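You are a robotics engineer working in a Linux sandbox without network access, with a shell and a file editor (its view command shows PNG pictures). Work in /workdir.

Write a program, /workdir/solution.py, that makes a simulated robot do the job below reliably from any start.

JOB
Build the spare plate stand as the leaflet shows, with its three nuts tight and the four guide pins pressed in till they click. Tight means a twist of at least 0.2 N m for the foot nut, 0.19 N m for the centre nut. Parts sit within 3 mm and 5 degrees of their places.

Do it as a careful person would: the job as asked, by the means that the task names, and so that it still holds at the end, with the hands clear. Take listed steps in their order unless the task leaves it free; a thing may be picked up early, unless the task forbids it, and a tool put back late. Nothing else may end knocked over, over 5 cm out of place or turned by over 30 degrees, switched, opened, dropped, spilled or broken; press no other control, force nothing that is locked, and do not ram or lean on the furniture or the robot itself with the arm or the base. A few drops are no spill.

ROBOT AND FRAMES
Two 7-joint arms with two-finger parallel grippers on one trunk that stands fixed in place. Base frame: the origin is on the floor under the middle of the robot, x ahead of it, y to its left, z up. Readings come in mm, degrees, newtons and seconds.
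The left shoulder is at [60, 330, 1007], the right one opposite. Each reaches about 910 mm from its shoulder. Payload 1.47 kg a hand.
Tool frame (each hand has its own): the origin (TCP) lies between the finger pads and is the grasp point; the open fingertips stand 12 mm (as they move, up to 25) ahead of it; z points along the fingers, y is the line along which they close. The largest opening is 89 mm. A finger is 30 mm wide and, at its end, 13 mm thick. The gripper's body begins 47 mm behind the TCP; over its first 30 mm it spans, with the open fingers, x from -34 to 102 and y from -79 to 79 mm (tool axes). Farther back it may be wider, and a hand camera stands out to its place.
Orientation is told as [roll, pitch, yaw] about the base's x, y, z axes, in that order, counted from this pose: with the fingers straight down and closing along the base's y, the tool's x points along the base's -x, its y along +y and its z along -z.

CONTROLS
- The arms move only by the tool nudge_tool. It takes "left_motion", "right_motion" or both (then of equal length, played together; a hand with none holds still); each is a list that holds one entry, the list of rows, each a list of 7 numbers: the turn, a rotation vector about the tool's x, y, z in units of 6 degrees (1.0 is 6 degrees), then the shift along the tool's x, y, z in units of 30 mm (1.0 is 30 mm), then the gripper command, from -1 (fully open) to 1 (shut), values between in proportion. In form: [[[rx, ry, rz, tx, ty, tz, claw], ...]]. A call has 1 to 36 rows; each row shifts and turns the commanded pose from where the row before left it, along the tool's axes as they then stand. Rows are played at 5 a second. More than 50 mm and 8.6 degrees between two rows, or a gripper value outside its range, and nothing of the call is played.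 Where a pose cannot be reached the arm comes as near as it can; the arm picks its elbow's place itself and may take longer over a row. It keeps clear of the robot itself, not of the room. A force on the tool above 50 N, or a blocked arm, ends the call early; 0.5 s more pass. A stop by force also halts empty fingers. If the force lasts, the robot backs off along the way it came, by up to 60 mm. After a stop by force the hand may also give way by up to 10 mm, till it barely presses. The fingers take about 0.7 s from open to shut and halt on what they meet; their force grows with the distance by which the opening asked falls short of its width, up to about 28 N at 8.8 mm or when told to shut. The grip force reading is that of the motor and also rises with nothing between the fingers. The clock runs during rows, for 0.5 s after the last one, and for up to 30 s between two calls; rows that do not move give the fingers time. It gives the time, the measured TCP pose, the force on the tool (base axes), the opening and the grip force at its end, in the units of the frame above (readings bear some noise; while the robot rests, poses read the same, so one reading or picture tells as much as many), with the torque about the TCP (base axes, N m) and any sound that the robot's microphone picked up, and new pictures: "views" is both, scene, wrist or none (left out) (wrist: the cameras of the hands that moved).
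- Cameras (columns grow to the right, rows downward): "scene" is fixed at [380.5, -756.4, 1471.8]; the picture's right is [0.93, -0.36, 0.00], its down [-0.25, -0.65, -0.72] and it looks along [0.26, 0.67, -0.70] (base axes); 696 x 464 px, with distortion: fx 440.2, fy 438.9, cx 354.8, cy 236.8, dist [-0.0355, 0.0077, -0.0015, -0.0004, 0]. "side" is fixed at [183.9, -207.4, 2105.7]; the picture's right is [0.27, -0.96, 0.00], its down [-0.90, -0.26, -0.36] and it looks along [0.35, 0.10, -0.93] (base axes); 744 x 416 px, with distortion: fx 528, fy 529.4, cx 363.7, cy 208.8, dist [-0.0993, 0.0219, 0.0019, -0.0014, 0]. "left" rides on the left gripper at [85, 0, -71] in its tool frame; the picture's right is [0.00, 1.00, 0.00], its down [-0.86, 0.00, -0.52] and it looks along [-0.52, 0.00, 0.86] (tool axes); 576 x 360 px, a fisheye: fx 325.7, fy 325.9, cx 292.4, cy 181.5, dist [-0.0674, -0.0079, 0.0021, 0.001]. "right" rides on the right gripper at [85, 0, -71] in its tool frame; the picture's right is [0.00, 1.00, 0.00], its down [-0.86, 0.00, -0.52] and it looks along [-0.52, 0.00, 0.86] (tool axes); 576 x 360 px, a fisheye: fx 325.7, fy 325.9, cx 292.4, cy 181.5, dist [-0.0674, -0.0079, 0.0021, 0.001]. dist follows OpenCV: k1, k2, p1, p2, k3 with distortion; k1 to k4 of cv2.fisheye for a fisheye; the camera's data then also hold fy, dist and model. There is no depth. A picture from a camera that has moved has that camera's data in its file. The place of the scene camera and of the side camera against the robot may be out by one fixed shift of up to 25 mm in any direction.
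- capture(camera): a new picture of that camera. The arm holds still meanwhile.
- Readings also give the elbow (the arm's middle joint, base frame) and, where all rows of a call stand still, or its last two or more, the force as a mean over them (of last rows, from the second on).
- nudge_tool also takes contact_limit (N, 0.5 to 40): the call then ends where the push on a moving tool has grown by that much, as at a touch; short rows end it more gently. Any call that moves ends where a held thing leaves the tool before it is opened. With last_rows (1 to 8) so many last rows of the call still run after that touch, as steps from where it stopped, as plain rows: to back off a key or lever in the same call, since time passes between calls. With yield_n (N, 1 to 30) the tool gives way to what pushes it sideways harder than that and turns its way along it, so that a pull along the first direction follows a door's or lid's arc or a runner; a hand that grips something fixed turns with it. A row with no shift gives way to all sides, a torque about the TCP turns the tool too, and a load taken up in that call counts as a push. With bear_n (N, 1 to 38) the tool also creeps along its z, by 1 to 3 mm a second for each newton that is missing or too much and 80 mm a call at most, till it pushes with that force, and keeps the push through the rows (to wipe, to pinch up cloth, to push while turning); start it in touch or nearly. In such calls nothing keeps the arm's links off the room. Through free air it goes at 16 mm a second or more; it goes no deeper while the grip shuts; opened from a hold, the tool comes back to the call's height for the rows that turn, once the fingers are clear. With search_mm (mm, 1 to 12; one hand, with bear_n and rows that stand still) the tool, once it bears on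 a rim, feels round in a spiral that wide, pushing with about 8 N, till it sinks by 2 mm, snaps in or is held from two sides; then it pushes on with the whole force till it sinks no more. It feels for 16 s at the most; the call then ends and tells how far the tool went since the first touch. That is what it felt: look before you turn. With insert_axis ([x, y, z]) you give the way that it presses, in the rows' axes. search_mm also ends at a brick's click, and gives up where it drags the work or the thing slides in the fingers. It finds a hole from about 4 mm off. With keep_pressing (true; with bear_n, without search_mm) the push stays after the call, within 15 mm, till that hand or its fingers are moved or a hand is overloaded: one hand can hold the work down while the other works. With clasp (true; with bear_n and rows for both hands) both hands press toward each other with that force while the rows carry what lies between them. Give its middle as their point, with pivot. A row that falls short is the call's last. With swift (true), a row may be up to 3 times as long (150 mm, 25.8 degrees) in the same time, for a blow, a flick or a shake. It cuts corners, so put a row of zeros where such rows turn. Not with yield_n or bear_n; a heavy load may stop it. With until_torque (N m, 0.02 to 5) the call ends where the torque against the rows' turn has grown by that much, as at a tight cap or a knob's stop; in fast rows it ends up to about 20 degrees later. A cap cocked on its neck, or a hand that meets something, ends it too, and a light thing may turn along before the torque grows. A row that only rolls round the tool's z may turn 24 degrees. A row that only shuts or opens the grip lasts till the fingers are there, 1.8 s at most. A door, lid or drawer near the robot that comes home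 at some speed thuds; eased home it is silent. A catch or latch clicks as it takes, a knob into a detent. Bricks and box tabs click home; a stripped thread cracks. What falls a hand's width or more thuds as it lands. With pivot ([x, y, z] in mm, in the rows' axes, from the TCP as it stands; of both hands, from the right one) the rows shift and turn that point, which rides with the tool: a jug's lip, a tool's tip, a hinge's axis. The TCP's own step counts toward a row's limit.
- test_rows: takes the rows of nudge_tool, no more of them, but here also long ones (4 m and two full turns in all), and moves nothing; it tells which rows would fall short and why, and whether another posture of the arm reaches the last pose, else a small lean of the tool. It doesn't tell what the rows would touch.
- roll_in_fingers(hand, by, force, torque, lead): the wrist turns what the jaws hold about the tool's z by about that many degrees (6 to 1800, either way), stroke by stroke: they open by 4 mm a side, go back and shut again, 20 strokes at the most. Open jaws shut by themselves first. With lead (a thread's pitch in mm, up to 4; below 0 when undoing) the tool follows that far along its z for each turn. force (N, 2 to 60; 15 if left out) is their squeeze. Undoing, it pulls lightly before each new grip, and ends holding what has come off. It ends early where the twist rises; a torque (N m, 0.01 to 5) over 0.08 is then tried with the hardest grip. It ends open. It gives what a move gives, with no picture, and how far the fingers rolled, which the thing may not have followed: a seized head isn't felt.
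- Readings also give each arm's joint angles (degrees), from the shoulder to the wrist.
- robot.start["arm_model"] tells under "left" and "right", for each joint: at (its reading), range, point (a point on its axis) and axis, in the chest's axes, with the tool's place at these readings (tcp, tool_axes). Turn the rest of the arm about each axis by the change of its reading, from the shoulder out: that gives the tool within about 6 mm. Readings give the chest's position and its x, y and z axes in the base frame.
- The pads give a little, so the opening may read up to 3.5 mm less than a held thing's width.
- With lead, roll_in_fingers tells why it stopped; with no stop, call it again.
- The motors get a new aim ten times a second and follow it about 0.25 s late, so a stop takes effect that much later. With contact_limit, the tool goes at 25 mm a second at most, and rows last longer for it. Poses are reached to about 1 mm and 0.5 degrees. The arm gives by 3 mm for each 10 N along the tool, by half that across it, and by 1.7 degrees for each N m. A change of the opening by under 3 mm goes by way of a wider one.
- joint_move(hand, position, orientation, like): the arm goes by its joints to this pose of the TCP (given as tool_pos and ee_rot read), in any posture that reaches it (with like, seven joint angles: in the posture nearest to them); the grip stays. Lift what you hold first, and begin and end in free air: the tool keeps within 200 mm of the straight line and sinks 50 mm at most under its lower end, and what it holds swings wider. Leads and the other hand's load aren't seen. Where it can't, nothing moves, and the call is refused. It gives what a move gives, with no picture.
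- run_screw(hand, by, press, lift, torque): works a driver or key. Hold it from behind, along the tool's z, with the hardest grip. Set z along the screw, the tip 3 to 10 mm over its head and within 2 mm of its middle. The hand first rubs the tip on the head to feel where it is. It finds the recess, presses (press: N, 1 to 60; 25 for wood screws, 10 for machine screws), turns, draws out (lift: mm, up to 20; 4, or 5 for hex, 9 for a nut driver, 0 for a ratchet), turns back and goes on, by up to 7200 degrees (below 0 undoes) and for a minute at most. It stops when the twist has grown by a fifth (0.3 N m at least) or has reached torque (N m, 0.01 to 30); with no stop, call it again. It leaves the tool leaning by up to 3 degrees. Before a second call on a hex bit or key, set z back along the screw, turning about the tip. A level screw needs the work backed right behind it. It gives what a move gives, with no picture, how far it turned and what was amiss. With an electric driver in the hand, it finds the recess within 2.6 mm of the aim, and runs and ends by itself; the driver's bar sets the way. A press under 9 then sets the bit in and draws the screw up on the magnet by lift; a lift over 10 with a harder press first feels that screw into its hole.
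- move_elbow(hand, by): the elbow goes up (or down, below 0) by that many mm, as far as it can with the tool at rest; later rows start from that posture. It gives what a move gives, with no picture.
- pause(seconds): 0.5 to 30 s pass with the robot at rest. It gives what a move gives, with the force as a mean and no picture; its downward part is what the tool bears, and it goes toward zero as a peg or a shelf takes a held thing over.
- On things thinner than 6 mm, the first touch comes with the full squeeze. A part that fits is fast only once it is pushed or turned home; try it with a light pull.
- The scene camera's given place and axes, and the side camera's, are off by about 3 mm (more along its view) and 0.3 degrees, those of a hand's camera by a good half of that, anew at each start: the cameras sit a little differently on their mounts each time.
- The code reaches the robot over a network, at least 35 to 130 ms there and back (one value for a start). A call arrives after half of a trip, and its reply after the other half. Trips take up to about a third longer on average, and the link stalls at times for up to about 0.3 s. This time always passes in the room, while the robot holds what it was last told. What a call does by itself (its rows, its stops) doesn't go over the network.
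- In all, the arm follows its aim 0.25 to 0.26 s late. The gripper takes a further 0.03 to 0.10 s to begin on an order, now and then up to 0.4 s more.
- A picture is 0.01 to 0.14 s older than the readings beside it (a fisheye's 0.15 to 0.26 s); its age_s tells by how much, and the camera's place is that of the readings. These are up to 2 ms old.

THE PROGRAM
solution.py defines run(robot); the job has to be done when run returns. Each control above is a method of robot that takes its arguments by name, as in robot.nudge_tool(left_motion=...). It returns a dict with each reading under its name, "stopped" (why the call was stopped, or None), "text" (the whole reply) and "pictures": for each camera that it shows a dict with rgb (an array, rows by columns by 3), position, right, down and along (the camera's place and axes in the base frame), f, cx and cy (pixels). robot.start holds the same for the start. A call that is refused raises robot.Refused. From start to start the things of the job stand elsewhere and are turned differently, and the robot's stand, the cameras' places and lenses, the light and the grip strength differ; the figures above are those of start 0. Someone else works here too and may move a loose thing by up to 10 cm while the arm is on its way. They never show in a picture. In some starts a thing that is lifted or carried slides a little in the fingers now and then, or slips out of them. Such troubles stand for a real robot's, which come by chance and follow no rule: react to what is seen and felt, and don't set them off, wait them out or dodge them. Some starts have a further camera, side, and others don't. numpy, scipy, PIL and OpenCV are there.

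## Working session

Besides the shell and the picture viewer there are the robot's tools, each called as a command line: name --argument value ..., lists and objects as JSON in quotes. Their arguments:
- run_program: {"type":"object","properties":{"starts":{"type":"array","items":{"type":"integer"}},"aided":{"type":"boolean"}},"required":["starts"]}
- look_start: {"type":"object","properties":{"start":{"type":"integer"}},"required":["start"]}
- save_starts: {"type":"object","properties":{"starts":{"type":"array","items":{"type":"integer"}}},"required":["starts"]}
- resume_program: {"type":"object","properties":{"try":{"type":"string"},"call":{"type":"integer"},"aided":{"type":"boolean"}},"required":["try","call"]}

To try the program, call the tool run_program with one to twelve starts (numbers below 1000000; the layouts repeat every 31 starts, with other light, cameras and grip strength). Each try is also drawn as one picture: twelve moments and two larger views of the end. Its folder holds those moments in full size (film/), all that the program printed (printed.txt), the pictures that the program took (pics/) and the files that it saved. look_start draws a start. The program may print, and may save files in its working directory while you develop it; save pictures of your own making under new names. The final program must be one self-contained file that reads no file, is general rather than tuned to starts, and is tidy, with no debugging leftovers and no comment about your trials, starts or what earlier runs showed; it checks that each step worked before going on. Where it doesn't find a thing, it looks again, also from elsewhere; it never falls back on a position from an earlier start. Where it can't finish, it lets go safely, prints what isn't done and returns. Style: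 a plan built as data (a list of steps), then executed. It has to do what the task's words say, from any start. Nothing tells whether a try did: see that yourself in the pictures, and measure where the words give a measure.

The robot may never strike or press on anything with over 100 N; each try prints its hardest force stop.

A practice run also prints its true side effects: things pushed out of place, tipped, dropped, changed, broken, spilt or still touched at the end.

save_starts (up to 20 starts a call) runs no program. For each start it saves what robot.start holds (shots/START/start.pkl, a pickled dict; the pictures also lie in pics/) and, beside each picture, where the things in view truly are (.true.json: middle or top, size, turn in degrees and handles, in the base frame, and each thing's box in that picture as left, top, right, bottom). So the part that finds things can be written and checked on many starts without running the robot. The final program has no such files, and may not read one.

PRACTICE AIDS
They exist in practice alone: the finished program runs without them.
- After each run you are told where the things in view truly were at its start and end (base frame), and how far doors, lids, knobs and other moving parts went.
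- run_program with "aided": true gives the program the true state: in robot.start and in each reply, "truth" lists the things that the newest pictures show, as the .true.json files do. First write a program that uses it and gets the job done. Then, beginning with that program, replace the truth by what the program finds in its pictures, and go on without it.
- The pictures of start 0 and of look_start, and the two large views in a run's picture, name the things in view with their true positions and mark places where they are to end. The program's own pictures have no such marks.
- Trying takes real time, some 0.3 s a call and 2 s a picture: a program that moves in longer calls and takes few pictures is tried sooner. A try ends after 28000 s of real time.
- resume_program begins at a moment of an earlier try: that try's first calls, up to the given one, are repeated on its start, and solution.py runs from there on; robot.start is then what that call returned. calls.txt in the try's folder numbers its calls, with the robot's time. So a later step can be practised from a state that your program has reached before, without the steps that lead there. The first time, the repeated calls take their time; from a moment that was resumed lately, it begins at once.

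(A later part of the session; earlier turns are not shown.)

```bash
cd /workdir; ls; ls dev dev/src; wc -l dev/src/*; cat dev/src/g_job.py
```

```text
dev
pics
runs
shots
solution.py
start0
tt.py
dev:
bias.py
cam0.py
debug.py
e1.py
e2.py
e3.py
e4.py
e5.py
e6.py
e7.py
ed.py
f1.py
f2.py
lib0.py
lib1.py
load.py
mk.py
mont.py
off.py
p1.py
pt.py
shape.py
slips.py
src
src_bak1
src_bak2
tr.sh
vt.py
vv.py
x1.py
x2.py
x3.py
x4.py
x5.py

dev/src:
a_geometry.py
b_parts.py
c_vision.py
d_arm.py
e_bench.py
f_planner.py
g_job.py
  198 dev/src/a_geometry.py
   97 dev/src/b_parts.py
  217 dev/src/c_vision.py
  213 dev/src/d_arm.py
  132 dev/src/e_bench.py
  297 dev/src/f_planner.py
  425 dev/src/g_job.py
 1579 total


# ---------------------------------------------------------------- the work

@dataclass(eq=False)
class Seat:
    """A part's place on its parent, the height above that at which the two meet, and that at which it rests when set down."""
    kind: Kind
    parent: Kind
    place: tuple
    entry: float
    proud: float = 0.0
    torque: float = 0.0


HIGH_LOOKOUTS = ((620, 330), (620, -330), (560, 100), (560, -100), (700, 450), (700, -450))
LOOKOUTS = {"left": ((60, 340), (170, 220), (150, 20), (20, 130)), "right": ((20, -450), (0, -280), (110, -130))}
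CLOSE, WIDE = (6, 4, 3, 2, 2), (12, 8, 5, 3, 2, 2)
SLIDING, TURNING = (0.3, 0.5, 4, 0.3, 0.3, 0.7), (3, 0.5, 3, 0.5, 4, 1)
SCATTER = ((0, 0), (0, 0), (1.5, 0), (-1.5, 0), (0, 1.5), (0, -1.5))
STROKE_LIFT = 3.0


class Job:
    def __init__(self, robot):
        self.arms = {hand: Arm(robot, hand) for hand in HANDS}
        self.arm, self.bench, self.seated = None, Bench(), {}
        self.load = self.move = self.origin = self.grasp = self.usual_grasp = self.usual_support = None

    # ---- getting about

    def use(self, hand):
        if self.arm and self.arm.hand != hand:
            self.park()
        self.arm = self.arms[hand]
        return self.arm

    def park(self):
        self.travel(tool((400, 450 * side_of(self.arm.hand), 1080), 180), OPEN)

    def travel(self, pose, opening=0.0):
        """Takes the hand to a pose by a clear path, changing its opening only once it is under way."""
        arm, riding = self.arm, fingers(self.arm.width)
        riding += self.load.kind.solids.at(inv(self.grasp)) if self.load else fingers(opening)
        path = route(arm.hand, arm.pose, pose, riding, self.bench.obstacles(self.load))
        early = min(2, len(path) - 1)
        arm.follow(path, [arm.opening] * early + [opening] * (len(path) - early))

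    def look_from(self, hand, pose):
        self.use(hand)
        self.travel(within_reach(hand, [pose])[0], OPEN)
        return self.arm.look()

    # ---- finding things

    @property
    def base(self):
        return self.bench.all(BASE)[0]

    def lookout(self, offset):
        return camera_pose(self.base.place + (*offset, 0), 400)

    def find_base(self):
        views = []
        for x, y in HIGH_LOOKOUTS:
            arm, pose = self.arms["left" if y > 0 else "right"], camera_pose((x, y, TABLE), 540)
            if len(views) < 2:
                arm.swing(pose)
                views.append(arm.look())
            else:
                views.append(self.look_from(arm.hand, pose))
            if len(views) > 1:
                self.bench = Bench()
                self.bench.measure_room(views)
                self.bench.discover(views, [BASE])
                if self.bench.all(BASE):
                    return
        raise Trouble("the base is nowhere to be seen")

    def survey(self):
        """Looks over the whole table, checks each arm and its camera against the base, and finds all things."""
        views, base = [], self.base
        for hand, offsets in LOOKOUTS.items():
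            side = side_of(hand)
            poses = [self.lookout(offset) for offset in offsets]
            poses += [camera_pose(base.place + (0, 30 * side, 13), 280, 180 + turn * side, pitch)
                      for turn, pitch in ((0, 5), (90, 15), (-90, 15))]
            own = [self.look_from(hand, pose) for pose in poses]
            mount, pose, support = calibrate(base.pose, own, Solids())
            if support < 0.5:
                raise Trouble(f"the {hand} camera does not show the base clearly")
            base.pose = base.pose if views else pose
            self.arm.mount, self.arm.offset = mount, self.arm.offset + base.place - pose[:3, 3]
            for view in own:
                view.mount, view.given = mount, shifted(view.given, base.place - pose[:3, 3])
            views += own
        self.bench.discover(views, (COLUMN, CARRIER, SLIDE, HOLDER, REST, RAIL, FOOT_NUT, PIN, CENTRE_NUT))

    def viewpoints(self):
        """Hands and poses to look from: first over the places where missing parts were last seen, then all round."""
        for kind in self.bench.missing(PARTS):
            if kind in self.bench.last_seen:
                for offset in ((0, 60, 0), (0, -60, 0)):
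                    yield self.arm.hand, camera_pose(self.bench.last_seen[kind] + offset, 400)
        places = [(hand, self.lookout(offset)) for hand, offsets in LOOKOUTS.items() for offset in offsets]
        yield from sorted(places, key=lambda place: (place[0] != self.arm.hand, norm(place[1] - self.arm.pose)))

    def search(self):
        """Looks again, from one place after another, for any part whose place is not known."""
        views = []
        for hand, pose in self.viewpoints():
            if not self.bench.missing(PARTS):
                return
            views.append(self.look_from(hand, pose))
            self.bench.review(views[-1])
            self.bench.discover(views, self.bench.missing(PARTS))

    def sight_stand(self, parent, view):
        """Brings the stand's place up to date from a view of one of its pieces, or of a lower one if that is hidden."""
        for piece in [parent] + [piece for kind in (COLUMN, BASE) for piece in self.bench.all(kind, loose=False)]:
            others = self.bench.solids(piece)
            if len(outline(piece.kind, piece.pose, view, others)[0]) > 30:
                pose, support = refine(piece.kind, piece.pose, [view], others, (1.5, 1.5, 0.2, 0.05, 0.05, 1), CLOSE)
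                if support < 0.45:
                    raise Trouble(f"the {piece.kind.name} is not where it was")
                return self.bench.move_stand(piece, pose)

    # ---- picking up

    def still_there(self, thing, view):
        """Fits a part afresh to a view, and tells whether it lies where the plan took it to be."""
        pose, support = self.bench.fit(thing, [view], 1.2)
        if support < 0.85:
            pose, support = max((pose, support), self.bench.fit(thing, [view], 6), key=lambda fit: fit[1] + 0.1 * (fit[0] is pose))
        if support < 0.5:
            self.bench.forget(thing)
            return False
        shift, thing.pose = np.abs(apply(pose, thing.kind.skin) - apply(thing.pose, thing.kind.skin)).max(), pose
        return shift < 4

    def approach(self, move):
        """Brings the open hand round the part. Returns False if things are no longer as the plan took them to be."""
        thing, arm = move.thing, self.use(move.hand)
        self.travel(raised(thing.pose @ move.held, HOVER), move.grip.opening)
        view = arm.look()
        if self.bench.review(view) or not self.still_there(thing, view):
            return False
        for height in (HOVER / 2, 4):
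            if arm.feel(raised(thing.pose @ move.held, height), 8):
                raise Trouble(f"the hand met something on its way down to the {thing.kind.name}")
        if not self.still_there(thing, arm.look()):
            self.withdraw()
            return False
        arm.settle(thing.pose @ move.held, 1.0)
        return True

    def take(self, move):
        """Shuts the hand on the part, sees how it sits between the fingers and lifts it a little."""
        thing, arm = move.thing, self.arm
        arm.grip(0)
        view = arm.look()
        miss = inv(move.held) @ inv(thing.pose) @ arm.pose
        guess = arm.pose @ inv(move.held @ frame(miss[:3, 3] * (1, 0, 1), pitch=math.degrees(math.asin(miss[0, 2]))))
        freedom = (1.5, 0.5, 1 if thing.kind is CARRIER else 0.3, 0.3, 0.7, 0 if thing.kind.is_round else 1)
        thing.pose, support = refine(thing.kind, guess, [view], self.bench.solids(thing), freedom, WIDE, self.pivot())
        if support < 0.5 or not -3.5 < arm.width - move.grip.width < 2.5:
            arm.grip(move.grip.opening)
            self.bench.forget(thing)
            raise Trouble(f"the fingers did not get a proper hold of the {thing.kind.name}")
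        self.load, self.move, self.origin, self.usual_support = thing, move, thing.pose, support
        self.grasp = self.usual_grasp = inv(thing.pose) @ arm.pose
        arm.go(raised(arm.pose, 25), 12)

    def pivot(self):
        """The level frame between the finger pads, about whose y axis a held part may turn."""
        return frame(apply(self.arm.pose, (0, 0, 15)), tool_angles(self.arm.pose)[0])

    def see_load(self, view):
        """Finds how the load sits in the hand. It may have slid down between the fingers or, less likely, turned."""
        thing, pose, pivot = self.load, self.arm.pose, self.pivot()
        others, falls = self.bench.solids(thing), np.arange(0, min(thing.kind.height / 2, 50) + 6, 5)
        trials = [((0, 0, -fall, 0, 0, 0), SLIDING) for fall in falls]
        trials += [((ahead, 0, -fall, 0, pitch, 0), TURNING) for pitch in (0, 8, -8, 16, -16, 26, -26)
                   for ahead, fall in ((0, 0), (0, -5), (0, 7), (4, 2), (-4, 2))]
        best = -1
        for index, (change, freedom) in enumerate(trials):
            guess = pivot @ twist(change) @ inv(pivot) @ pose @ inv(self.usual_grasp)
            found, support = refine(thing.kind, guess, [view], others, freedom, WIDE, pivot)
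            if support > best + 0.04:
                best, thing.pose, changed = support, found, index > 0
            if best > self.usual_support - 0.12:
                break
        if best < 0.45:
            raise Trouble(f"the {thing.kind.name} has shifted too far in the hand")
        self.grasp = inv(thing.pose) @ pose
        if changed:
            self.usual_grasp = self.grasp
        return best

    # ---- setting down

    def withdraw(self):
        """Rises until the fingertips are above whatever stands between them."""
        arm = self.arm
        points = self.bench.solids().near(arm.pose[:3, 3], 50).skin(8)
        tops = points[norm(points[:, :2] - arm.pose[:2, 3], axis=1) < 50, 2]
        arm.go(raised(arm.pose, np.clip(tops.max(initial=0) + 40 - arm.pose[2, 3], 30, 110)))

    def let_go(self):
        arm = self.arm
        arm.ease()
        self.load.pose, self.load = arm.pose @ inv(self.grasp), None
        arm.grip(self.move.grip.opening)
        self.withdraw()

    def set_down(self, goal):
        arm = self.arm
        self.travel(raised(goal, 25) @ self.grasp)
        self.see_load(arm.look())
        arm.go(raised(goal, 8) @ self.grasp)
        arm.feel(raised(goal, -4) @ self.grasp, 3, 4)
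        thing = self.load
        self.let_go()
        thing.pose = goal
        self.still_there(thing, arm.look())

    def set_in(self, seat):
        """Lines the load up with its seat by sight and lowers it by feel, trying a little aside if it meets the rim."""
        arm, thing, parent = self.arm, self.load, self.parent_of(seat)
        inside = inv(parent.pose) @ self.move.goal

        def over(height, offset=(0, 0)):
            return shifted(parent.pose @ inside, self.pivot()[:3, :3] @ (*offset, height)) @ self.grasp

        def height():
            return (arm.pose @ inv(self.grasp) - parent.pose @ inside)[2, 3]

        def take_aim():
            view = arm.look()
            self.see_load(view)
            self.sight_stand(parent, view)

        self.travel(over(seat.entry + 22))
        take_aim()
        for offset in SCATTER:
            arm.go(over(seat.entry + 9))
            take_aim()
            arm.settle(over(seat.entry + 4, offset), 0.6, inv(self.grasp)[:3, 3])
            arm.feel(over(max(seat.entry - 7, seat.proud - 2), offset), 4, 3)
            note("height", height())
            before = seat.entry - 2
            while seat.proud + 1 < height() < before - 0.5:
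                before = height()
                arm.feel(raised(arm.pose, seat.proud - 3 - before), 9)
                note("height", height())
                if height() > seat.proud + 1:
                    arm.play([shifted(arm.pose, arm.force * GIVE * (1, 1, 0))])
            if height() < seat.proud + 2 and (thing.kind is not PIN or self.press_home()):
                self.let_go()
                return self.confirm(thing, seat, parent.pose @ inside)
            arm.go(raised(arm.pose, max(seat.entry + 9 - height(), 3)), 10)
        raise Trouble(f"the {thing.kind.name} does not go into its place")

    def press_home(self):
        """Pushes the held pin down until it clicks. If nothing is heard, tries with a light pull whether it is fast."""
        arm, clicks = self.arm, self.arm.clicks
        arm.feel(raised(arm.pose, -12), 17, 3)
        note("pressed", arm.clicks - clicks)
        arm.ease()
        return arm.clicks > clicks or arm.feel(raised(arm.pose, 5), 4, 2)

    def confirm(self, thing, seat, place):
        """Checks by sight that a part which was let go sits in its seat."""
        expected = raised(place, 0 if thing.kind is PIN else seat.proud)
        pose, support = refine(thing.kind, expected, [self.arm.look()], self.bench.solids(thing), (1, 1, 0.5, 0.3, 0.3, 1), CLOSE)
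        if support < 0.5 or np.abs(apply(pose, thing.kind.skin) - apply(expected, thing.kind.skin)).max() > 3:
            self.bench.forget(thing)
            raise Trouble(f"the {thing.kind.name} is not seen in its place")
        thing.pose, thing.loose, self.seated[seat] = expected, False, thing
        thing.pose[:2] = (frame(pose[:3, 3], heading(pose[:3, 0]) - heading(expected[:3, 0])) @ frame(-expected[:3, 3]) @ expected)[:2]

    def carry_out(self, move, seat=None):
        if not self.approach(move):
            return
        if move.purpose == "twist":
            self.arm.grip(0)
            self.arm.grip(OPEN)
            self.withdraw()
            self.bench.forget(move.thing)
            return
        self.take(move)
        if move.purpose == "fit":
            self.set_in(seat)
        else:
            self.set_down(move.goal)

    def recover(self):
        """After trouble: puts back what the hand still holds and gets clear."""
        arm = self.arm
        arm.ease()
        if self.load and arm.width < 4:
            self.load.pose = arm.pose @ inv(self.grasp)
            self.bench.forget(self.load)
            note("DROP", self.load.kind.name, six(self.load.pose), [(t["name"], t["centre"], t["tilt"], t["foot_top_z"]) for t in (arm.look(), DEV["truth"])[1] or [] if t["name"].split()[-1] == self.load.kind.name.split()[-1]])
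            self.load = None
        if self.load:
            arm.go(raised(arm.pose, 15))
            self.set_down(self.origin)
        else:
            self.withdraw()

    # ---- the steps

    def parent_of(self, seat):
        return self.bench.all(seat.parent)[0]

    def place_of(self, seat):
        return self.parent_of(seat).pose @ frame(seat.place)

    def fit(self, seat):
        for _ in range(8):
            self.search()
            move = plan_move(self.bench, self.bench.all(seat.kind, loose=True), self.place_of(seat), seat.entry + 20)
            if move is None:
                raise Trouble(f"no {seat.kind.name} can be reached")
            self.carry_out(move, seat)
            if seat in self.seated:
                return
        raise Trouble(f"the {seat.kind.name} is still not in its place")

    def make_room(self, *seats):
        """Moves aside a part that stands where the hand must swing to turn these nuts."""
        def roomy():
            strokes = [plan_strokes(self.bench, seat.kind, self.place_of(seat), self.seated.get(seat)) for seat in seats]
            return all(stroke and stroke[2] - stroke[3] > 45 for stroke in strokes)

        for _ in range(4):
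            self.search()
            move = not roomy() and plan_clearing(self.bench, [self.place_of(seat)[:3, 3] for seat in seats], roomy)
            if not move:
                return
            self.carry_out(move)

    def tighten(self, seat):
        """Turns a nut down stroke by stroke. Once it resists, goes on in small steps until the twist reads high enough."""
        self.make_room(seat)
        nut = self.seated[seat]
        strokes = plan_strokes(self.bench, seat.kind, self.place_of(seat), nut)
        if strokes is None:
            raise Trouble(f"there is no room to turn the {seat.kind.name}")
        hand, grip, first, last = strokes
        arm = self.use(hand)

        def sweep(start, end, step):
            return [frame(self.place_of(seat)[:3, 3] + (0, 0, STROKE_LIFT), yaw) @ grip.pose
                    for yaw in np.linspace(start, end, math.ceil(abs(start - end) / step) + 1)]

        self.travel(raised(sweep(first, last, 8)[0], 25), grip.opening)
        self.sight_stand(self.parent_of(seat), arm.look())
        stroke, axis = sweep(first, last, 8), self.place_of(seat)[:3, 3]
        if arm.feel(stroke[0], 8):
            raise Trouble(f"the hand met something on its way down to the {seat.kind.name}")
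        turns, resists, firm = 0.0, False, 0
        while firm < 3:
            if turns > seat.proud + 4:
                raise Trouble(f"the {seat.kind.name} does not get tight")
            if resists:
                arm.grip(0)
                twists = []
                for pose in sweep(first, last, 5)[1:13]:
                    arm.go(pose)
                    twists.append(arm.torque_about(axis))
                note("twists", turns, np.array(twists))
                firm, resists = firm + sum(twist > seat.torque + 0.02 for twist in twists), max(twists) > 0.15
            else:
                resists = arm.play(stroke[:1] + stroke, [grip.opening] + [0] * len(stroke), until_torque=0.22)
                resists = resists or arm.torque_about(axis) > 0.12 or turns > seat.proud + 1
            here = first + wrap(tool_angles(arm.pose)[0] - first)
            turns += max(first - here, 10) / 360
            back = [arm.pose] + (sweep(here, first, 8)[1:] if firm < 3 else [])
            arm.follow(back, [grip.opening] * len(back))
        nut.pose = self.place_of(seat)
        self.withdraw()
        pose, support = refine(nut.kind, nut.pose, [arm.look()], self.bench.solids(nut), (1, 1, 3, 0, 0, 0), WIDE)


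COLUMN_SEAT = Seat(COLUMN, BASE, (0, 0, 13), 21)
FOOT_NUT_SEATS = [Seat(FOOT_NUT, BASE, (x, y, 19), 15, 6, 0.2) for x, y in pair(78)]
SLIDE_SEAT = Seat(SLIDE, COLUMN, (0, 0, 81), 55)
CARRIER_SEAT = Seat(CARRIER, SLIDE, (0, 0, 68), 23)
CENTRE_NUT_SEAT = Seat(CENTRE_NUT, SLIDE, (0, 0, 78), 13, 5, 0.19)
RAIL_SEATS = [Seat(RAIL, CARRIER, (0, y, 10), 7) for y in (31.5, -31.5)]
PIN_SEATS = [Seat(PIN, CARRIER, (x, y, 2), 8, 4) for x, y in corners(62, 50)]

PLAN = [
    ("find the base", Job.find_base),
    ("find the parts", Job.survey),
    ("set the column on the base", Job.fit, COLUMN_SEAT),
    ("make room for the foot nuts", Job.make_room, *FOOT_NUT_SEATS),
    ("put on the first foot nut", Job.fit, FOOT_NUT_SEATS[0]),
    ("tighten the first foot nut", Job.tighten, FOOT_NUT_SEATS[0]),
    ("put on the second foot nut", Job.fit, FOOT_NUT_SEATS[1]),
    ("tighten the second foot nut", Job.tighten, FOOT_NUT_SEATS[1]),
    ("put the slide in the column", Job.fit, SLIDE_SEAT),
    ("lay the carrier on the slide", Job.fit, CARRIER_SEAT),
    ("put on the centre nut", Job.fit, CENTRE_NUT_SEAT),
    ("tighten the centre nut", Job.tighten, CENTRE_NUT_SEAT),
    *((f"lay rail {number}", Job.fit, seat) for number, seat in enumerate(RAIL_SEATS, 1)),
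    *((f"press in guide pin {number}", Job.fit, seat) for number, seat in enumerate(PIN_SEATS, 1)),
    ("take the hands away", Job.park),
]


def run(robot):
    job = Job(robot)
    for title, action, *details in PLAN:
        for _ in range(4):
            try:
                action(job, *details)
                break
            except Trouble as trouble:
                print(f"{title}: {trouble}")
                job.recover()
        else:
            return
```

```bash
cd /workdir; cat dev/src/a_geometry.py dev/src/b_parts.py dev/src/c_vision.py
```

```text
"""Builds the spare plate stand from the leaflet.

The hand cameras find the parts and keep a model of the table up to date, a
planner picks a hand, a grasp and a clear path for each part, and the steps of
PLAN are carried out in order, each checked before the next one begins.
Lengths are in mm, angles in degrees, poses are 4 x 4 matrices in the base frame.
"""
import itertools
import math
from dataclasses import dataclass, field, replace

import cv2
import numpy as np
from numpy.linalg import inv, norm
from scipy.spatial.transform import Rotation

HANDS = ("left", "right")
TABLE = 740.0


class Trouble(Exception):
    """Something did not go as planned."""


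# ---------------------------------------------------------------- geometry

def frame(place=(0, 0, 0), yaw=0.0, pitch=0.0, roll=0.0):
    (cy, sy), (cp, sp), (cr, sr) = ((math.cos(a), math.sin(a)) for a in map(math.radians, (yaw, pitch, roll)))
    return np.array([[cy * cp, cy * sp * sr - sy * cr, cy * sp * cr + sy * sr, place[0]],
                     [sy * cp, sy * sp * sr + cy * cr, sy * sp * cr - cy * sr, place[1]],
                     [-sp, cp * sr, cp * cr, place[2]],
                     [0.0, 0.0, 0.0, 1.0]])


def twist(amounts):
    """The small motion given by three shifts and three turns about x, y and z."""
    return frame(amounts[:3], *amounts[:2:-1])


def apply(pose, points):
    return np.asarray(points, float) @ pose[:3, :3].T + pose[:3, 3]


def shifted(pose, by):
    return frame(by) @ pose


def raised(pose, by):
    return shifted(pose, (0, 0, by))


def turned(pose, centre, angle):
    """The pose after a turn about the vertical through a point."""
    return frame(centre, angle) @ frame(-np.asarray(centre)) @ pose


def heading(vector):
    return math.degrees(math.atan2(vector[1], vector[0]))


def wrap(angle):
    return (angle + 180) % 360 - 180


def turn_between(a, b):
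    return math.degrees(math.acos(np.clip((np.trace(a[:3, :3].T @ b[:3, :3]) - 1) / 2, -1, 1)))


class Solids:
    """A union of boxes and cylinders, each with its own frame and half sizes."""

    def __init__(self, poses=(), halves=(), rounds=()):
        self.poses = np.reshape(poses, (-1, 4, 4)).astype(float)
        self.halves = np.reshape(halves, (-1, 3)).astype(float)
        self.rounds = np.array(rounds, bool)

    def __add__(self, other):
        return Solids(np.concatenate([self.poses, other.poses]), np.concatenate([self.halves, other.halves]),
                      np.concatenate([self.rounds, other.rounds]))

    def __iter__(self):
        return (Solids(*one) for one in zip(self.poses, self.halves, self.rounds[:, None]))

    def at(self, pose):
        return Solids(pose @ self.poses, self.halves, self.rounds)

    def grown(self, by):
        return Solids(self.poses, self.halves + by, self.rounds)

    def local(self, points):
        return (np.asarray(points, float)[None] - self.poses[:, None, :3, 3]) @ self.poses[:, :3, :3]

    def distances(self, points):
        """The signed distance of every point from every solid."""
        local = self.local(points)
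        out = np.abs(local) - self.halves[:, None]
        radial = np.hypot(local[self.rounds, :, 0], local[self.rounds, :, 1]) - self.halves[self.rounds, :1]
        out[self.rounds, :, 0], out[self.rounds, :, 1] = radial, -np.inf
        return norm(np.maximum(out, 0), axis=2) + np.minimum(out.max(axis=2), 0)

    def distance(self, points):
        return self.distances(points).min(axis=0, initial=np.inf)

    def only(self, keep):
        return Solids(self.poses[keep], self.halves[keep], self.rounds[keep])

    def near(self, point, radius):
        return self.only(self.distances([point])[:, 0] < radius)

    def gaps(self, poses, others, rise=0.0):
        """The least room between these solids, set at each pose and swept up by rise, and each of the others."""
        mine = poses[:, None] @ self.poses
        mine[..., 2, 3] += rise / 2
        found = others.distances(mine[..., :3, 3].reshape(-1, 3)).T.reshape(*mine.shape[:2], -1)
        found -= norm(self.halves, axis=1)[:, None] + rise / 2
        pose, own, other = np.nonzero(found < 30)
        a, b = mine[pose, own], others.poses[other]
        axes_a, axes_b = a[:, :3, :3].transpose(0, 2, 1), b[:, :3, :3].transpose(0, 2, 1)
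        both = np.concatenate([axes_a, axes_b], axis=1)
        axes = np.concatenate([both, np.cross(both, (0, 0, 1)), np.cross(axes_a[:, :, None], axes_b[:, None]).reshape(-1, 9, 3)], axis=1) + 1e-9
        axes /= norm(axes, axis=2, keepdims=True)
        room = np.abs(axes @ (b - a)[:, :3, 3:])[..., 0] - np.abs(axes[..., 2]) * rise / 2
        for placed, halves, rounds in ((a, self.halves[own], self.rounds[own]), (b, others.halves[other], others.rounds[other])):
            x, y, z = (np.abs(axes @ placed[:, :3, :3]) * halves[:, None]).transpose(2, 0, 1)
            room -= np.where(rounds[:, None], np.hypot(x, y), x + y) + z
        found[pose, own, other] = room.max(axis=1, initial=-np.inf)
        return found.min(axis=1)

    def hides(self, eye, points):
        """For each point, whether a solid lies between it and the eye."""
        start = self.local([eye])
        ray = self.local(points) - start + 1e-9
        one, two = (-self.halves[:, None] - start) / ray, (self.halves[:, None] - start) / ray
        enter, leave = np.minimum(one, two), np.maximum(one, two)
        start, ray = start[self.rounds, :, :2], ray[self.rounds, :, :2]
        square = (ray * ray).sum(axis=2)
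        middle = -(ray * start).sum(axis=2) / square
        spread = np.sqrt(np.maximum(middle ** 2 - ((start * start).sum(axis=2) - self.halves[self.rounds, :1] ** 2) / square, 0))
        enter[self.rounds, :, 0], leave[self.rounds, :, 0] = middle - spread, middle + spread
        enter, leave = enter.max(axis=2), leave.min(axis=2)
        return ((enter < leave) & (enter < 1) & (leave > 0)).any(axis=0)

    def skin(self, step):
        """Points spread over the surface."""
        found = [np.zeros((0, 3))]
        for pose, half, is_round in zip(self.poses, self.halves, self.rounds):
            grid = np.stack(np.meshgrid(*(np.linspace(-1, 1, int(2 * h / step) + 2) for h in half)), -1).reshape(-1, 3)
            grid = grid[np.abs(grid).max(axis=1) == 1]
            if is_round:
                grid[:, :2] *= (np.abs(grid[:, :2]).max(axis=1) / (norm(grid[:, :2], axis=1) + 1e-9))[:, None]
            found.append(apply(pose, grid * half))
        return np.concatenate(found)

    def rims(self, step):
        """Points along all edges, as rows of: place, normal of one face, normal of the other."""
        found = [np.zeros((0, 3, 3))]
        for pose, half, is_round in zip(self.poses, self.halves, self.rounds):
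            axes, rows = np.eye(3), []
            if is_round:
                for angle in np.linspace(0, math.tau, max(12, int(math.tau * half[0] / step)), endpoint=False):
                    out = np.array([math.cos(angle), math.sin(angle), 0])
                    rows += [(half * (out + end), out, end) for end in (axes[2], -axes[2])]
            else:
                for axis, one, two in itertools.product(range(3), (1, -1), (1, -1)):
                    count = max(1, int(2 * half[axis] / step))
                    normals = one * axes[axis - 1], two * axes[axis - 2]
                    rows += [(half * (sum(normals) + along * axes[axis]), *normals)
                             for along in (2 * np.arange(count) + 1) / count - 1]
            rows = np.array(rows) @ pose[:3, :3].T
            rows[:, 0] += pose[:3, 3]
            found.append(rows)
        return np.concatenate(found)


def block(xs, ys, zs):
    low, high = np.sort(np.array([xs, ys, zs], float), axis=1).T
    return Solids(frame((low + high) / 2), (high - low) / 2, [False])


def slab(length, width, zs, places=((0, 0),)):
    return union(block((x - length / 2, x + length / 2), (y - width / 2, y + width / 2), zs) for x, y in places)


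def rod(diameter, zs, places=((0, 0),)):
    boxes = slab(diameter, diameter, zs, places)
    return Solids(boxes.poses, boxes.halves, ~boxes.rounds)


def union(solids):
    return sum(solids, Solids())


def pair(x):
    return [(x, 0), (-x, 0)]


def corners(x, y):
    return [(x, y), (x, -y), (-x, y), (-x, -y)]


# ---------------------------------------------------------------- the things on the table

@dataclass(eq=False)
class Kind:
    """A type of thing, lying in one way. Its frame is level and lies in the middle of its underside.

    turns is the number of headings at which it looks the same, faint holds the edges that pictures do not show well.
    For a fallen part, posture is the upright part's frame, and becomes is the kind that one tipping makes of it.
    """
    name: str
    colours: tuple
    solids: Solids
    holes: Solids = field(default_factory=Solids)
    turns: int = 2
    count: int = 1
    bevel: float = 0.0
    faint: Solids = field(default_factory=Solids)
    upright: "Kind" = None
    becomes: "Kind" = None
    posture: np.ndarray = field(default_factory=frame)

    def __post_init__(self):
        self.upright, self.is_round = self.upright or self, self.turns > 2
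        self.skin, self.core = self.solids.skin(6), self.solids.grown(-min(2.5, self.solids.halves.min())).skin(6)
        self.height = self.skin[:, 2].max()
        self.radius = norm(self.skin[:, :2], axis=1).max()
        step = np.clip(self.radius / 20, 1.5, 8)
        rims = self.solids.rims(step)
        filled = sum(self.solids.distance(rims[:, 0] + 0.2 * (a * rims[:, 1] + b * rims[:, 2])) < 0
                     for a, b in corners(1, 1))
        rims[:, 0] -= self.bevel * (rims[:, 1] + rims[:, 2])
        mouths = self.holes.rims(step)
        mouths = mouths[self.solids.distance(mouths[:, 0] + 0.2 * mouths[:, 2]) > 0]
        self.edges = np.concatenate([rims[filled == 1], mouths])

    def fallen(self, manner, posture, turns=1, becomes=None):
        points = self.solids.at(posture).rims(1)[:, 0]
        low, high = points.min(axis=0), points.max(axis=0)
        posture = shifted(posture, -np.append((low + high)[:2] / 2, low[2]))
        return replace(self, name=f"{self.name} {manner}", solids=self.solids.at(posture), holes=self.holes.at(posture),
                       faint=self.faint.at(posture), turns=turns, becomes=becomes or self, posture=posture)


BASE = Kind("base", ("dark",), slab(230, 130, (0, 13)) + rod(6, (13, 34), pair(78)), bevel=0.3)
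COLUMN = Kind("column", ("metal",), slab(190, 56, (0, 6)) + slab(80, 42.4, (6, 136)),
              rod(8.5, (0, 6), pair(78)) + slab(73, 35, (3, 136)))
SLIDE = Kind("slide", ("dark",), slab(72, 33.5, (0, 55)) + slab(79.4, 42.4, (55, 68.5))
             + rod(5.5, (68.5, 91)) + rod(5.5, (68.5, 76), pair(28)), faint=slab(80, 40, (-1, 3)))
CARRIER = Kind("carrier", ("metal",), slab(94, 48, (0, 10)) + slab(30, 120, (0, 10), pair(62))
               + rod(5, (10, 17), corners(54, 31.5)), rod(8.5, (0, 10), [(0, 0)] + pair(28)) + rod(9.5, (0, 10), corners(62, 50)),
               bevel=0.35)
RAIL = Kind("rail", ("blue",), slab(122, 18, (0, 16)), count=2)
FOOT_NUT = Kind("foot nut", ("orange", "wood"), rod(25.1, (0, 16)) + rod(27, (0.8, 15)), rod(7, (0, 16)) + rod(10.4, (0, 16)),
                turns=24, count=2, faint=rod(30, (14, 15.5)) + rod(30, (-1, 0.5)))
CENTRE_NUT = Kind("centre nut", ("metal", "wood", "orange"), rod(23.2, (0, 12.3)) + rod(25.6, (0.7, 11.5)), rod(7.2, (0, 12.3)) + rod(10.6, (0, 12.3)),
                  turns=24, faint=rod(30, (11, 12)) + rod(30, (-1, 0.4)))
PIN = Kind("guide pin", ("red",), rod(6, (0, 8)) + rod(13.6, (8, 29)) + rod(6.2, (29, 38.6)), turns=24, count=4,
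           faint=rod(16, (28.5, 38)) + rod(16, (-1, 2)))
HOLDER = Kind("parts holder", ("dark",), slab(84, 84, (0, 17)))
REST = Kind("wooden rest", ("wood", "orange"), slab(102, 10, (0, 12)) + slab(10, 76, (0, 12), pair(56)))
LEAFLET = Kind("leaflet", ("metal", "dark", "blue", "red", "orange", "wood"), slab(420, 193, (0, 2)))
LEAFLET_BOARD = Kind("leaflet's board", (), slab(420, 2, (0, 328)).at(frame((0, -96, 0), roll=-36)))
PARTS = (COLUMN, CARRIER, SLIDE, RAIL, FOOT_NUT, PIN, CENTRE_NUT)

FLAT_COLUMN = COLUMN.fallen("lying flat", frame(pitch=93) @ frame(yaw=90))
FLAT_SLIDE = SLIDE.fallen("lying flat", frame(pitch=85.4) @ frame(yaw=90))
SLIDE_ON_EDGE = SLIDE.fallen("on its edge", frame(pitch=86.2))
FOOT_NUT_ON_EDGE = FOOT_NUT.fallen("on its edge", frame(pitch=90), 2)
CENTRE_NUT_ON_EDGE = CENTRE_NUT.fallen("on its edge", frame(pitch=90), 2)
LYING_PIN = PIN.fallen("lying down", frame(pitch=90))
RAIL_ON_END = RAIL.fallen("on its end", frame(pitch=90))
RAIL_ON_SIDE = RAIL.fallen("on its side", frame(roll=90), 2, RAIL_ON_END)
RAIL_UPSIDE_DOWN = RAIL.fallen("upside down", frame(roll=180), 2, RAIL_ON_END)
# The fallen parts that their outline tells from upright ones.
FALLEN = (FLAT_COLUMN, FLAT_SLIDE, SLIDE_ON_EDGE, FOOT_NUT_ON_EDGE, CENTRE_NUT_ON_EDGE, LYING_PIN, RAIL_ON_SIDE, RAIL_ON_END)


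@dataclass(eq=False)
class Thing:
    kind: Kind
    pose: np.ndarray
    loose: bool = True

    @property
    def place(self):
        return self.pose[:3, 3]

    @property
    def solids(self):
        return self.kind.solids.at(self.pose)

    @property
    def is_propped(self):
        """Whether it rests on something other than the table."""
        return self.place[2] > TABLE + 1.5 or self.pose[2, 2] < math.cos(math.radians(1.5))


# ---------------------------------------------------------------- pictures

# Log colour against the table's: red over green, blue over green, brightness.
PALETTE = (("table", 0.0, 0.0, -0.1), ("table", 0.02, 0.0, -0.7), ("metal", 0.23, 0.06, 0.1), ("dark", 0.2, 0.13, -0.65),
           ("blue", -0.2, 0.5, -0.3), ("red", 1.2, -0.1, -0.9), ("orange", 0.62, -0.8, 0.0), ("wood", 0.47, -0.25, 0.0))
UNKNOWN = len(PALETTE)


def has_colour(labels, colours):
    return np.array([entry[0] in colours for entry in PALETTE] + [False])[labels]


class View:
    """One picture of a hand camera, with the solids of the hand that may stand in its way."""

    def __init__(self, picture, fingers, mount, offset=0.0):
        axes = np.array([picture["right"], picture["down"], picture["along"]], float).T
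        self.given = frame(np.add(picture["position"], offset))
        self.given[:3, :3] = Rotation.from_matrix(axes).as_matrix()
        self.focal, self.middle = np.array([picture["f"], picture["fy"]]), np.array([picture["cx"], picture["cy"]])
        self.lens = np.append(np.array(picture["dist"])[::-1], 1)
        self.fingers, self.mount = fingers, mount
        self.image = np.sqrt(np.asarray(picture["rgb"], np.float32) + 4)
        self.size = np.array(self.image.shape[1::-1])
        self.labels = self.classify(picture["rgb"])
        self.labels[~self.holds(np.indices(self.size).T, 0)] = UNKNOWN
        self.labels[self.covered_by(fingers)] = UNKNOWN

    @property
    def pose(self):
        return self.given @ self.mount

    @staticmethod
    def classify(rgb):
        red, green, blue = cv2.split(np.log(cv2.GaussianBlur(np.asarray(rgb, np.float32), (0, 0), 0.7) + 4))
        colour = np.stack([red - green, blue - green, green], -1)
        table = (np.abs(colour[..., 0] + 0.22) < 0.11) & (np.abs(colour[..., 1] + 0.14) < 0.12) & (green > 4)
        colour -= np.median(colour[table], axis=0) if table.sum() > 500 else (-0.2, -0.14, 4.9)
        return np.argmin([norm((colour - entry[1:]) * (1, 1, 0.25), axis=-1) for entry in PALETTE], axis=0).astype(np.uint8)

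    def project(self, points):
        pose = self.pose
        seen = (points - pose[:3, 3]) @ pose[:3, :3]
        radius = np.hypot(seen[..., 0], seen[..., 1]) + 1e-9
        angle = np.minimum(np.arctan2(radius, seen[..., 2]), 1.4)
        return seen[..., :2] * (angle * np.polyval(self.lens, angle ** 2) / radius)[..., None] * self.focal + self.middle

    def holds(self, pixels, border=4):
        return ((pixels > border) & (pixels < self.size - 1 - border)).all(axis=-1) & (norm(pixels - self.middle, axis=-1) < 310)

    def covered_by(self, solids):
        covered = np.zeros_like(self.labels)
        for solid in solids:
            cv2.fillConvexPoly(covered, cv2.convexHull(np.round(self.project(solid.rims(15)[:, 0])).astype(np.int32)), 1)
        return cv2.dilate(covered, np.ones((5, 5), np.uint8)) > 0

    def shows(self, points, solids):
        """For each point, whether it is in the picture and hidden by neither the fingers nor the solids."""
        return self.holds(self.project(points)) & ~(solids + self.fingers).hides(self.pose[:3, 3], points)

    def sample(self, pixels):
        return cv2.remap(self.image, pixels.astype(np.float32), None, cv2.INTER_CUBIC, borderMode=cv2.BORDER_REPLICATE)

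    def find_edges(self, pixels, normals, reach):
        """For each pixel, the offset along its normal to the nearest clear edge, and that edge's contrast."""
        offsets = np.arange(-reach - 1.5, reach + 1.6, 0.5)
        line = pixels[:, None] + offsets[:, None] * normals[:, None]
        sideways = normals[:, None, ::-1] * (1, -1)
        profile = sum(self.sample(line + side * sideways) for side in (-1, 0, 1)) / 3
        slope = norm(profile[:, 4:] - profile[:, :-4], axis=2)
        before, here, after = slope[:, :-2], slope[:, 1:-1], slope[:, 2:]
        peaks = np.where((here >= before) & (here > after), here, 0)
        best = np.argmax(np.minimum(peaks, 2.5) * np.exp(-(offsets[3:-3] / reach) ** 2), axis=1)
        before, here, after, contrast = (a[np.arange(len(best)), best] for a in (before, here, after, peaks))
        return offsets[3:-3][best] + np.clip(0.25 * (after - before) / (2 * here - before - after + 1e-6), -0.5, 0.5), contrast


def outline(kind, pose, view, others):
    """The points of a thing's edges that a view shows, and their directions, in the thing's frame."""
    eye = apply(inv(pose), view.pose[:3, 3])
    places, one, two = kind.edges.transpose(1, 0, 2)
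    rows = [(places, np.cross(one, two), one + two)]
    for solid in kind.solids:
        seen_from, (radius, _, half) = solid.local([eye])[0, 0], solid.halves[0]
        distance = norm(seen_from[:2])
        if solid.rounds[0] and distance > 2 * radius:
            for side in (1, -1):
                facing = solid.poses[0] @ frame(yaw=heading(seen_from) + side * math.degrees(math.acos(radius / distance)))
                line = apply(facing, [(radius, 0, along) for along in np.arange(1 - half, half, 2)])
                rows.append((line, *(np.tile(facing[:3, axis], (len(line), 1)) for axis in (2, 0))))
    places, directions, outward = (np.concatenate(column) for column in zip(*rows))
    keep = view.shows(apply(pose, places + (0.3 + kind.bevel) * outward), kind.solids.at(pose) + others)
    keep &= kind.faint.distance(places) > 0
    return places[keep], directions[keep]


def align(kind, views, others, place, freedom, reaches):
    """Finds the amounts for which the thing's edges, set out by place(amounts), meet those in the views.

    Returns the amounts and the share of the expected edge points that the views confirm.
    """
    freedom = np.array(freedom, float)
    amounts, support = np.zeros(len(freedom)), 0.0
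    for reach in reaches:
        pose, sightings = place(amounts), []
        for view in views:
            points, directions = outline(kind, pose, view, others)
            if len(points):
                pixels = view.project(apply(pose, points))
                normals = (view.project(apply(pose, points + directions)) - pixels)[:, ::-1] * (1, -1)
                normals /= norm(normals, axis=1, keepdims=True) + 1e-9
                offsets, contrast = view.find_edges(pixels, normals, reach)
                sightings.append((view, points, normals, (pixels * normals).sum(axis=1) + offsets, contrast))
        if sum(len(s[1]) for s in sightings) < 12:
            return amounts, 0.0
        contrast = np.concatenate([s[4] for s in sightings])

        def errors(trial):
            pose = place(trial)
            return np.concatenate([(view.project(apply(pose, points)) * normals).sum(axis=1) - edge
                                   for view, points, normals, edge, _ in sightings])

        error = errors(amounts)
        slopes = np.array([(errors(amounts + step) - error) * 100 for step in np.diag(freedom) / 100]).T
        change = np.zeros(len(freedom))
        for _ in range(6):
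            weight = np.clip(contrast - 0.2, 0, 1) / (1 + ((error + slopes @ change) / (0.3 * reach)) ** 2)
            change = -np.linalg.solve(slopes.T @ (weight[:, None] * slopes) + 4 * np.eye(len(freedom)),
                                      slopes.T @ (weight * error) + 4 * amounts / (freedom + 1e-9))
        amounts = amounts + change * freedom
        support = np.mean((np.abs(error + slopes @ change) < 1.2) & (contrast > 0.35))
    return amounts, support


def refine(kind, pose, views, others, freedom, reaches=(8, 5, 3, 2, 2), pivot=None):
    """Fits a thing's pose to the views. Freedom is how far it may shift and turn in the pivot's frame."""
    pivot = frame(pose[:3, 3], heading(pose[:3, 0])) if pivot is None else pivot
    inside = inv(pivot) @ pose

    def place(amounts):
        return pivot @ twist(amounts) @ inside

    amounts, support = align(kind, views, others, place, freedom, reaches)
    return place(amounts), support


def calibrate(pose, views, others):
    """Finds how a camera really sits on its hand from its views of the base. Returns that and the base's pose."""
    def place(amounts):
        for view in views:
            view.mount = twist(amounts[3:])
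        return pose @ frame((amounts[0], amounts[1], 0), amounts[2])

    amounts, support = align(BASE, views, others, place, (10, 10, 3, 2, 2, 2, 0.2, 0.2, 0.2), (6, 4, 3, 2, 2))
    return twist(amounts[3:]), place(amounts), support


class Chart:
    """What the views show over a region of the table, on level planes, with known things left out."""
    CELL = 2.0

    def __init__(self, views, xs, ys):
        self.views, self.labels = views, [view.labels.copy() for view in views]
        xs, ys = (low + self.CELL * np.arange(4 * int((high - low) / self.CELL / 4)) for low, high in (xs, ys))
        self.grid = np.stack(np.meshgrid(xs, ys, [0.0]), -1)[:, :, 0]
        self.pixels = {}

    def leave_out(self, thing):
        for view, labels in zip(self.views, self.labels):
            labels[view.covered_by(thing.solids) & has_colour(labels, ("table", *thing.kind.colours))] = UNKNOWN

    def level(self, height):
        """The label that each view gives to each cell of a plane."""
        if height not in self.pixels:
            sparse = cv2.resize(self.grid, None, fx=0.25, fy=0.25) + (0, 0, TABLE + height)
            self.pixels[height] = [cv2.resize(view.project(sparse).astype(np.float32), None, fx=4, fy=4) for view in self.views]
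        return np.array([cv2.remap(labels, pixels, None, cv2.INTER_NEAREST, borderValue=UNKNOWN)
                         for labels, pixels in zip(self.labels, self.pixels[height])])

    def share(self, height, colours):
        """For each cell, the share of the views with one of the colours there, and whether any view shows it."""
        labels = self.level(height)
        known = (labels != UNKNOWN).sum(axis=0)
        wanted = has_colour(labels, colours).sum(axis=0)
        return (wanted / np.maximum(known, 1)).astype(np.float32), known > 0

    def candidates(self, kind, lift, count=3):
        """How well and at which poses a thing, lifted that far off the table, best matches the colours."""
        half = int(kind.radius / self.CELL) + 7
        cells = np.stack(np.meshgrid(*2 * [np.arange(-half, half + 1) * self.CELL], [0.0]), -1).reshape(-1, 3)
        tops = np.zeros(len(cells))
        for height in np.arange(2, kind.height + 1, 2):
            tops[kind.solids.distance(cells + (0, 0, height - 1)) < 0] = height
        filled = (kind.holes.distance(cells + np.outer(tops - 1, (0, 0, 1))) > 0).reshape(2 * half + 1, -1)
        tops, layers = tops.reshape(filled.shape), []
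        for height in np.unique(tops[tops > 0]):
            face, above = np.uint8(tops == height), np.uint8(tops >= height)
            if face.sum() > 0.12 * (tops > 0).sum():
                own, known = self.share(lift + height, kind.colours)
                table = np.minimum(2 * self.share(lift + height, ("table",))[0], 1)
                ring = cv2.dilate(face, np.ones((9, 9))) > cv2.dilate(above, np.ones((3, 3)))
                layers += [(face * filled, np.where(known, own, 0.45), 1.0), (ring, np.where(known, table, 0.5), 0.7)]
        best, best_yaw = np.zeros(self.grid.shape[:2], np.float32), np.zeros(self.grid.shape[:2])
        for yaw in [0.0] if kind.is_round else np.arange(0, 360 / kind.turns, min(12, 200 / half)):
            turn, score = cv2.getRotationMatrix2D((half, half), -float(yaw), 1), 0
            for mask, values, weight in layers:
                mask = cv2.warpAffine(mask.astype(np.float32), turn, mask.shape)
                score = score + weight * cv2.filter2D(values, -1, mask / mask.sum(), borderType=cv2.BORDER_CONSTANT)
            score = score / sum(layer[2] for layer in layers)
            best_yaw[score > best], best = yaw, np.maximum(best, score)
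        for _ in range(count):
            cell = np.unravel_index(best.argmax(), best.shape)
            for flip in (0, 180) if kind.turns == 1 else (0,):
                yield best[cell] - 0.05 * bool(flip), frame(self.grid[cell] + (0, 0, TABLE + lift), best_yaw[cell] + flip)
            best[norm(self.grid - self.grid[cell], axis=-1) < max(0.6 * half * self.CELL, 14)] = 0
```

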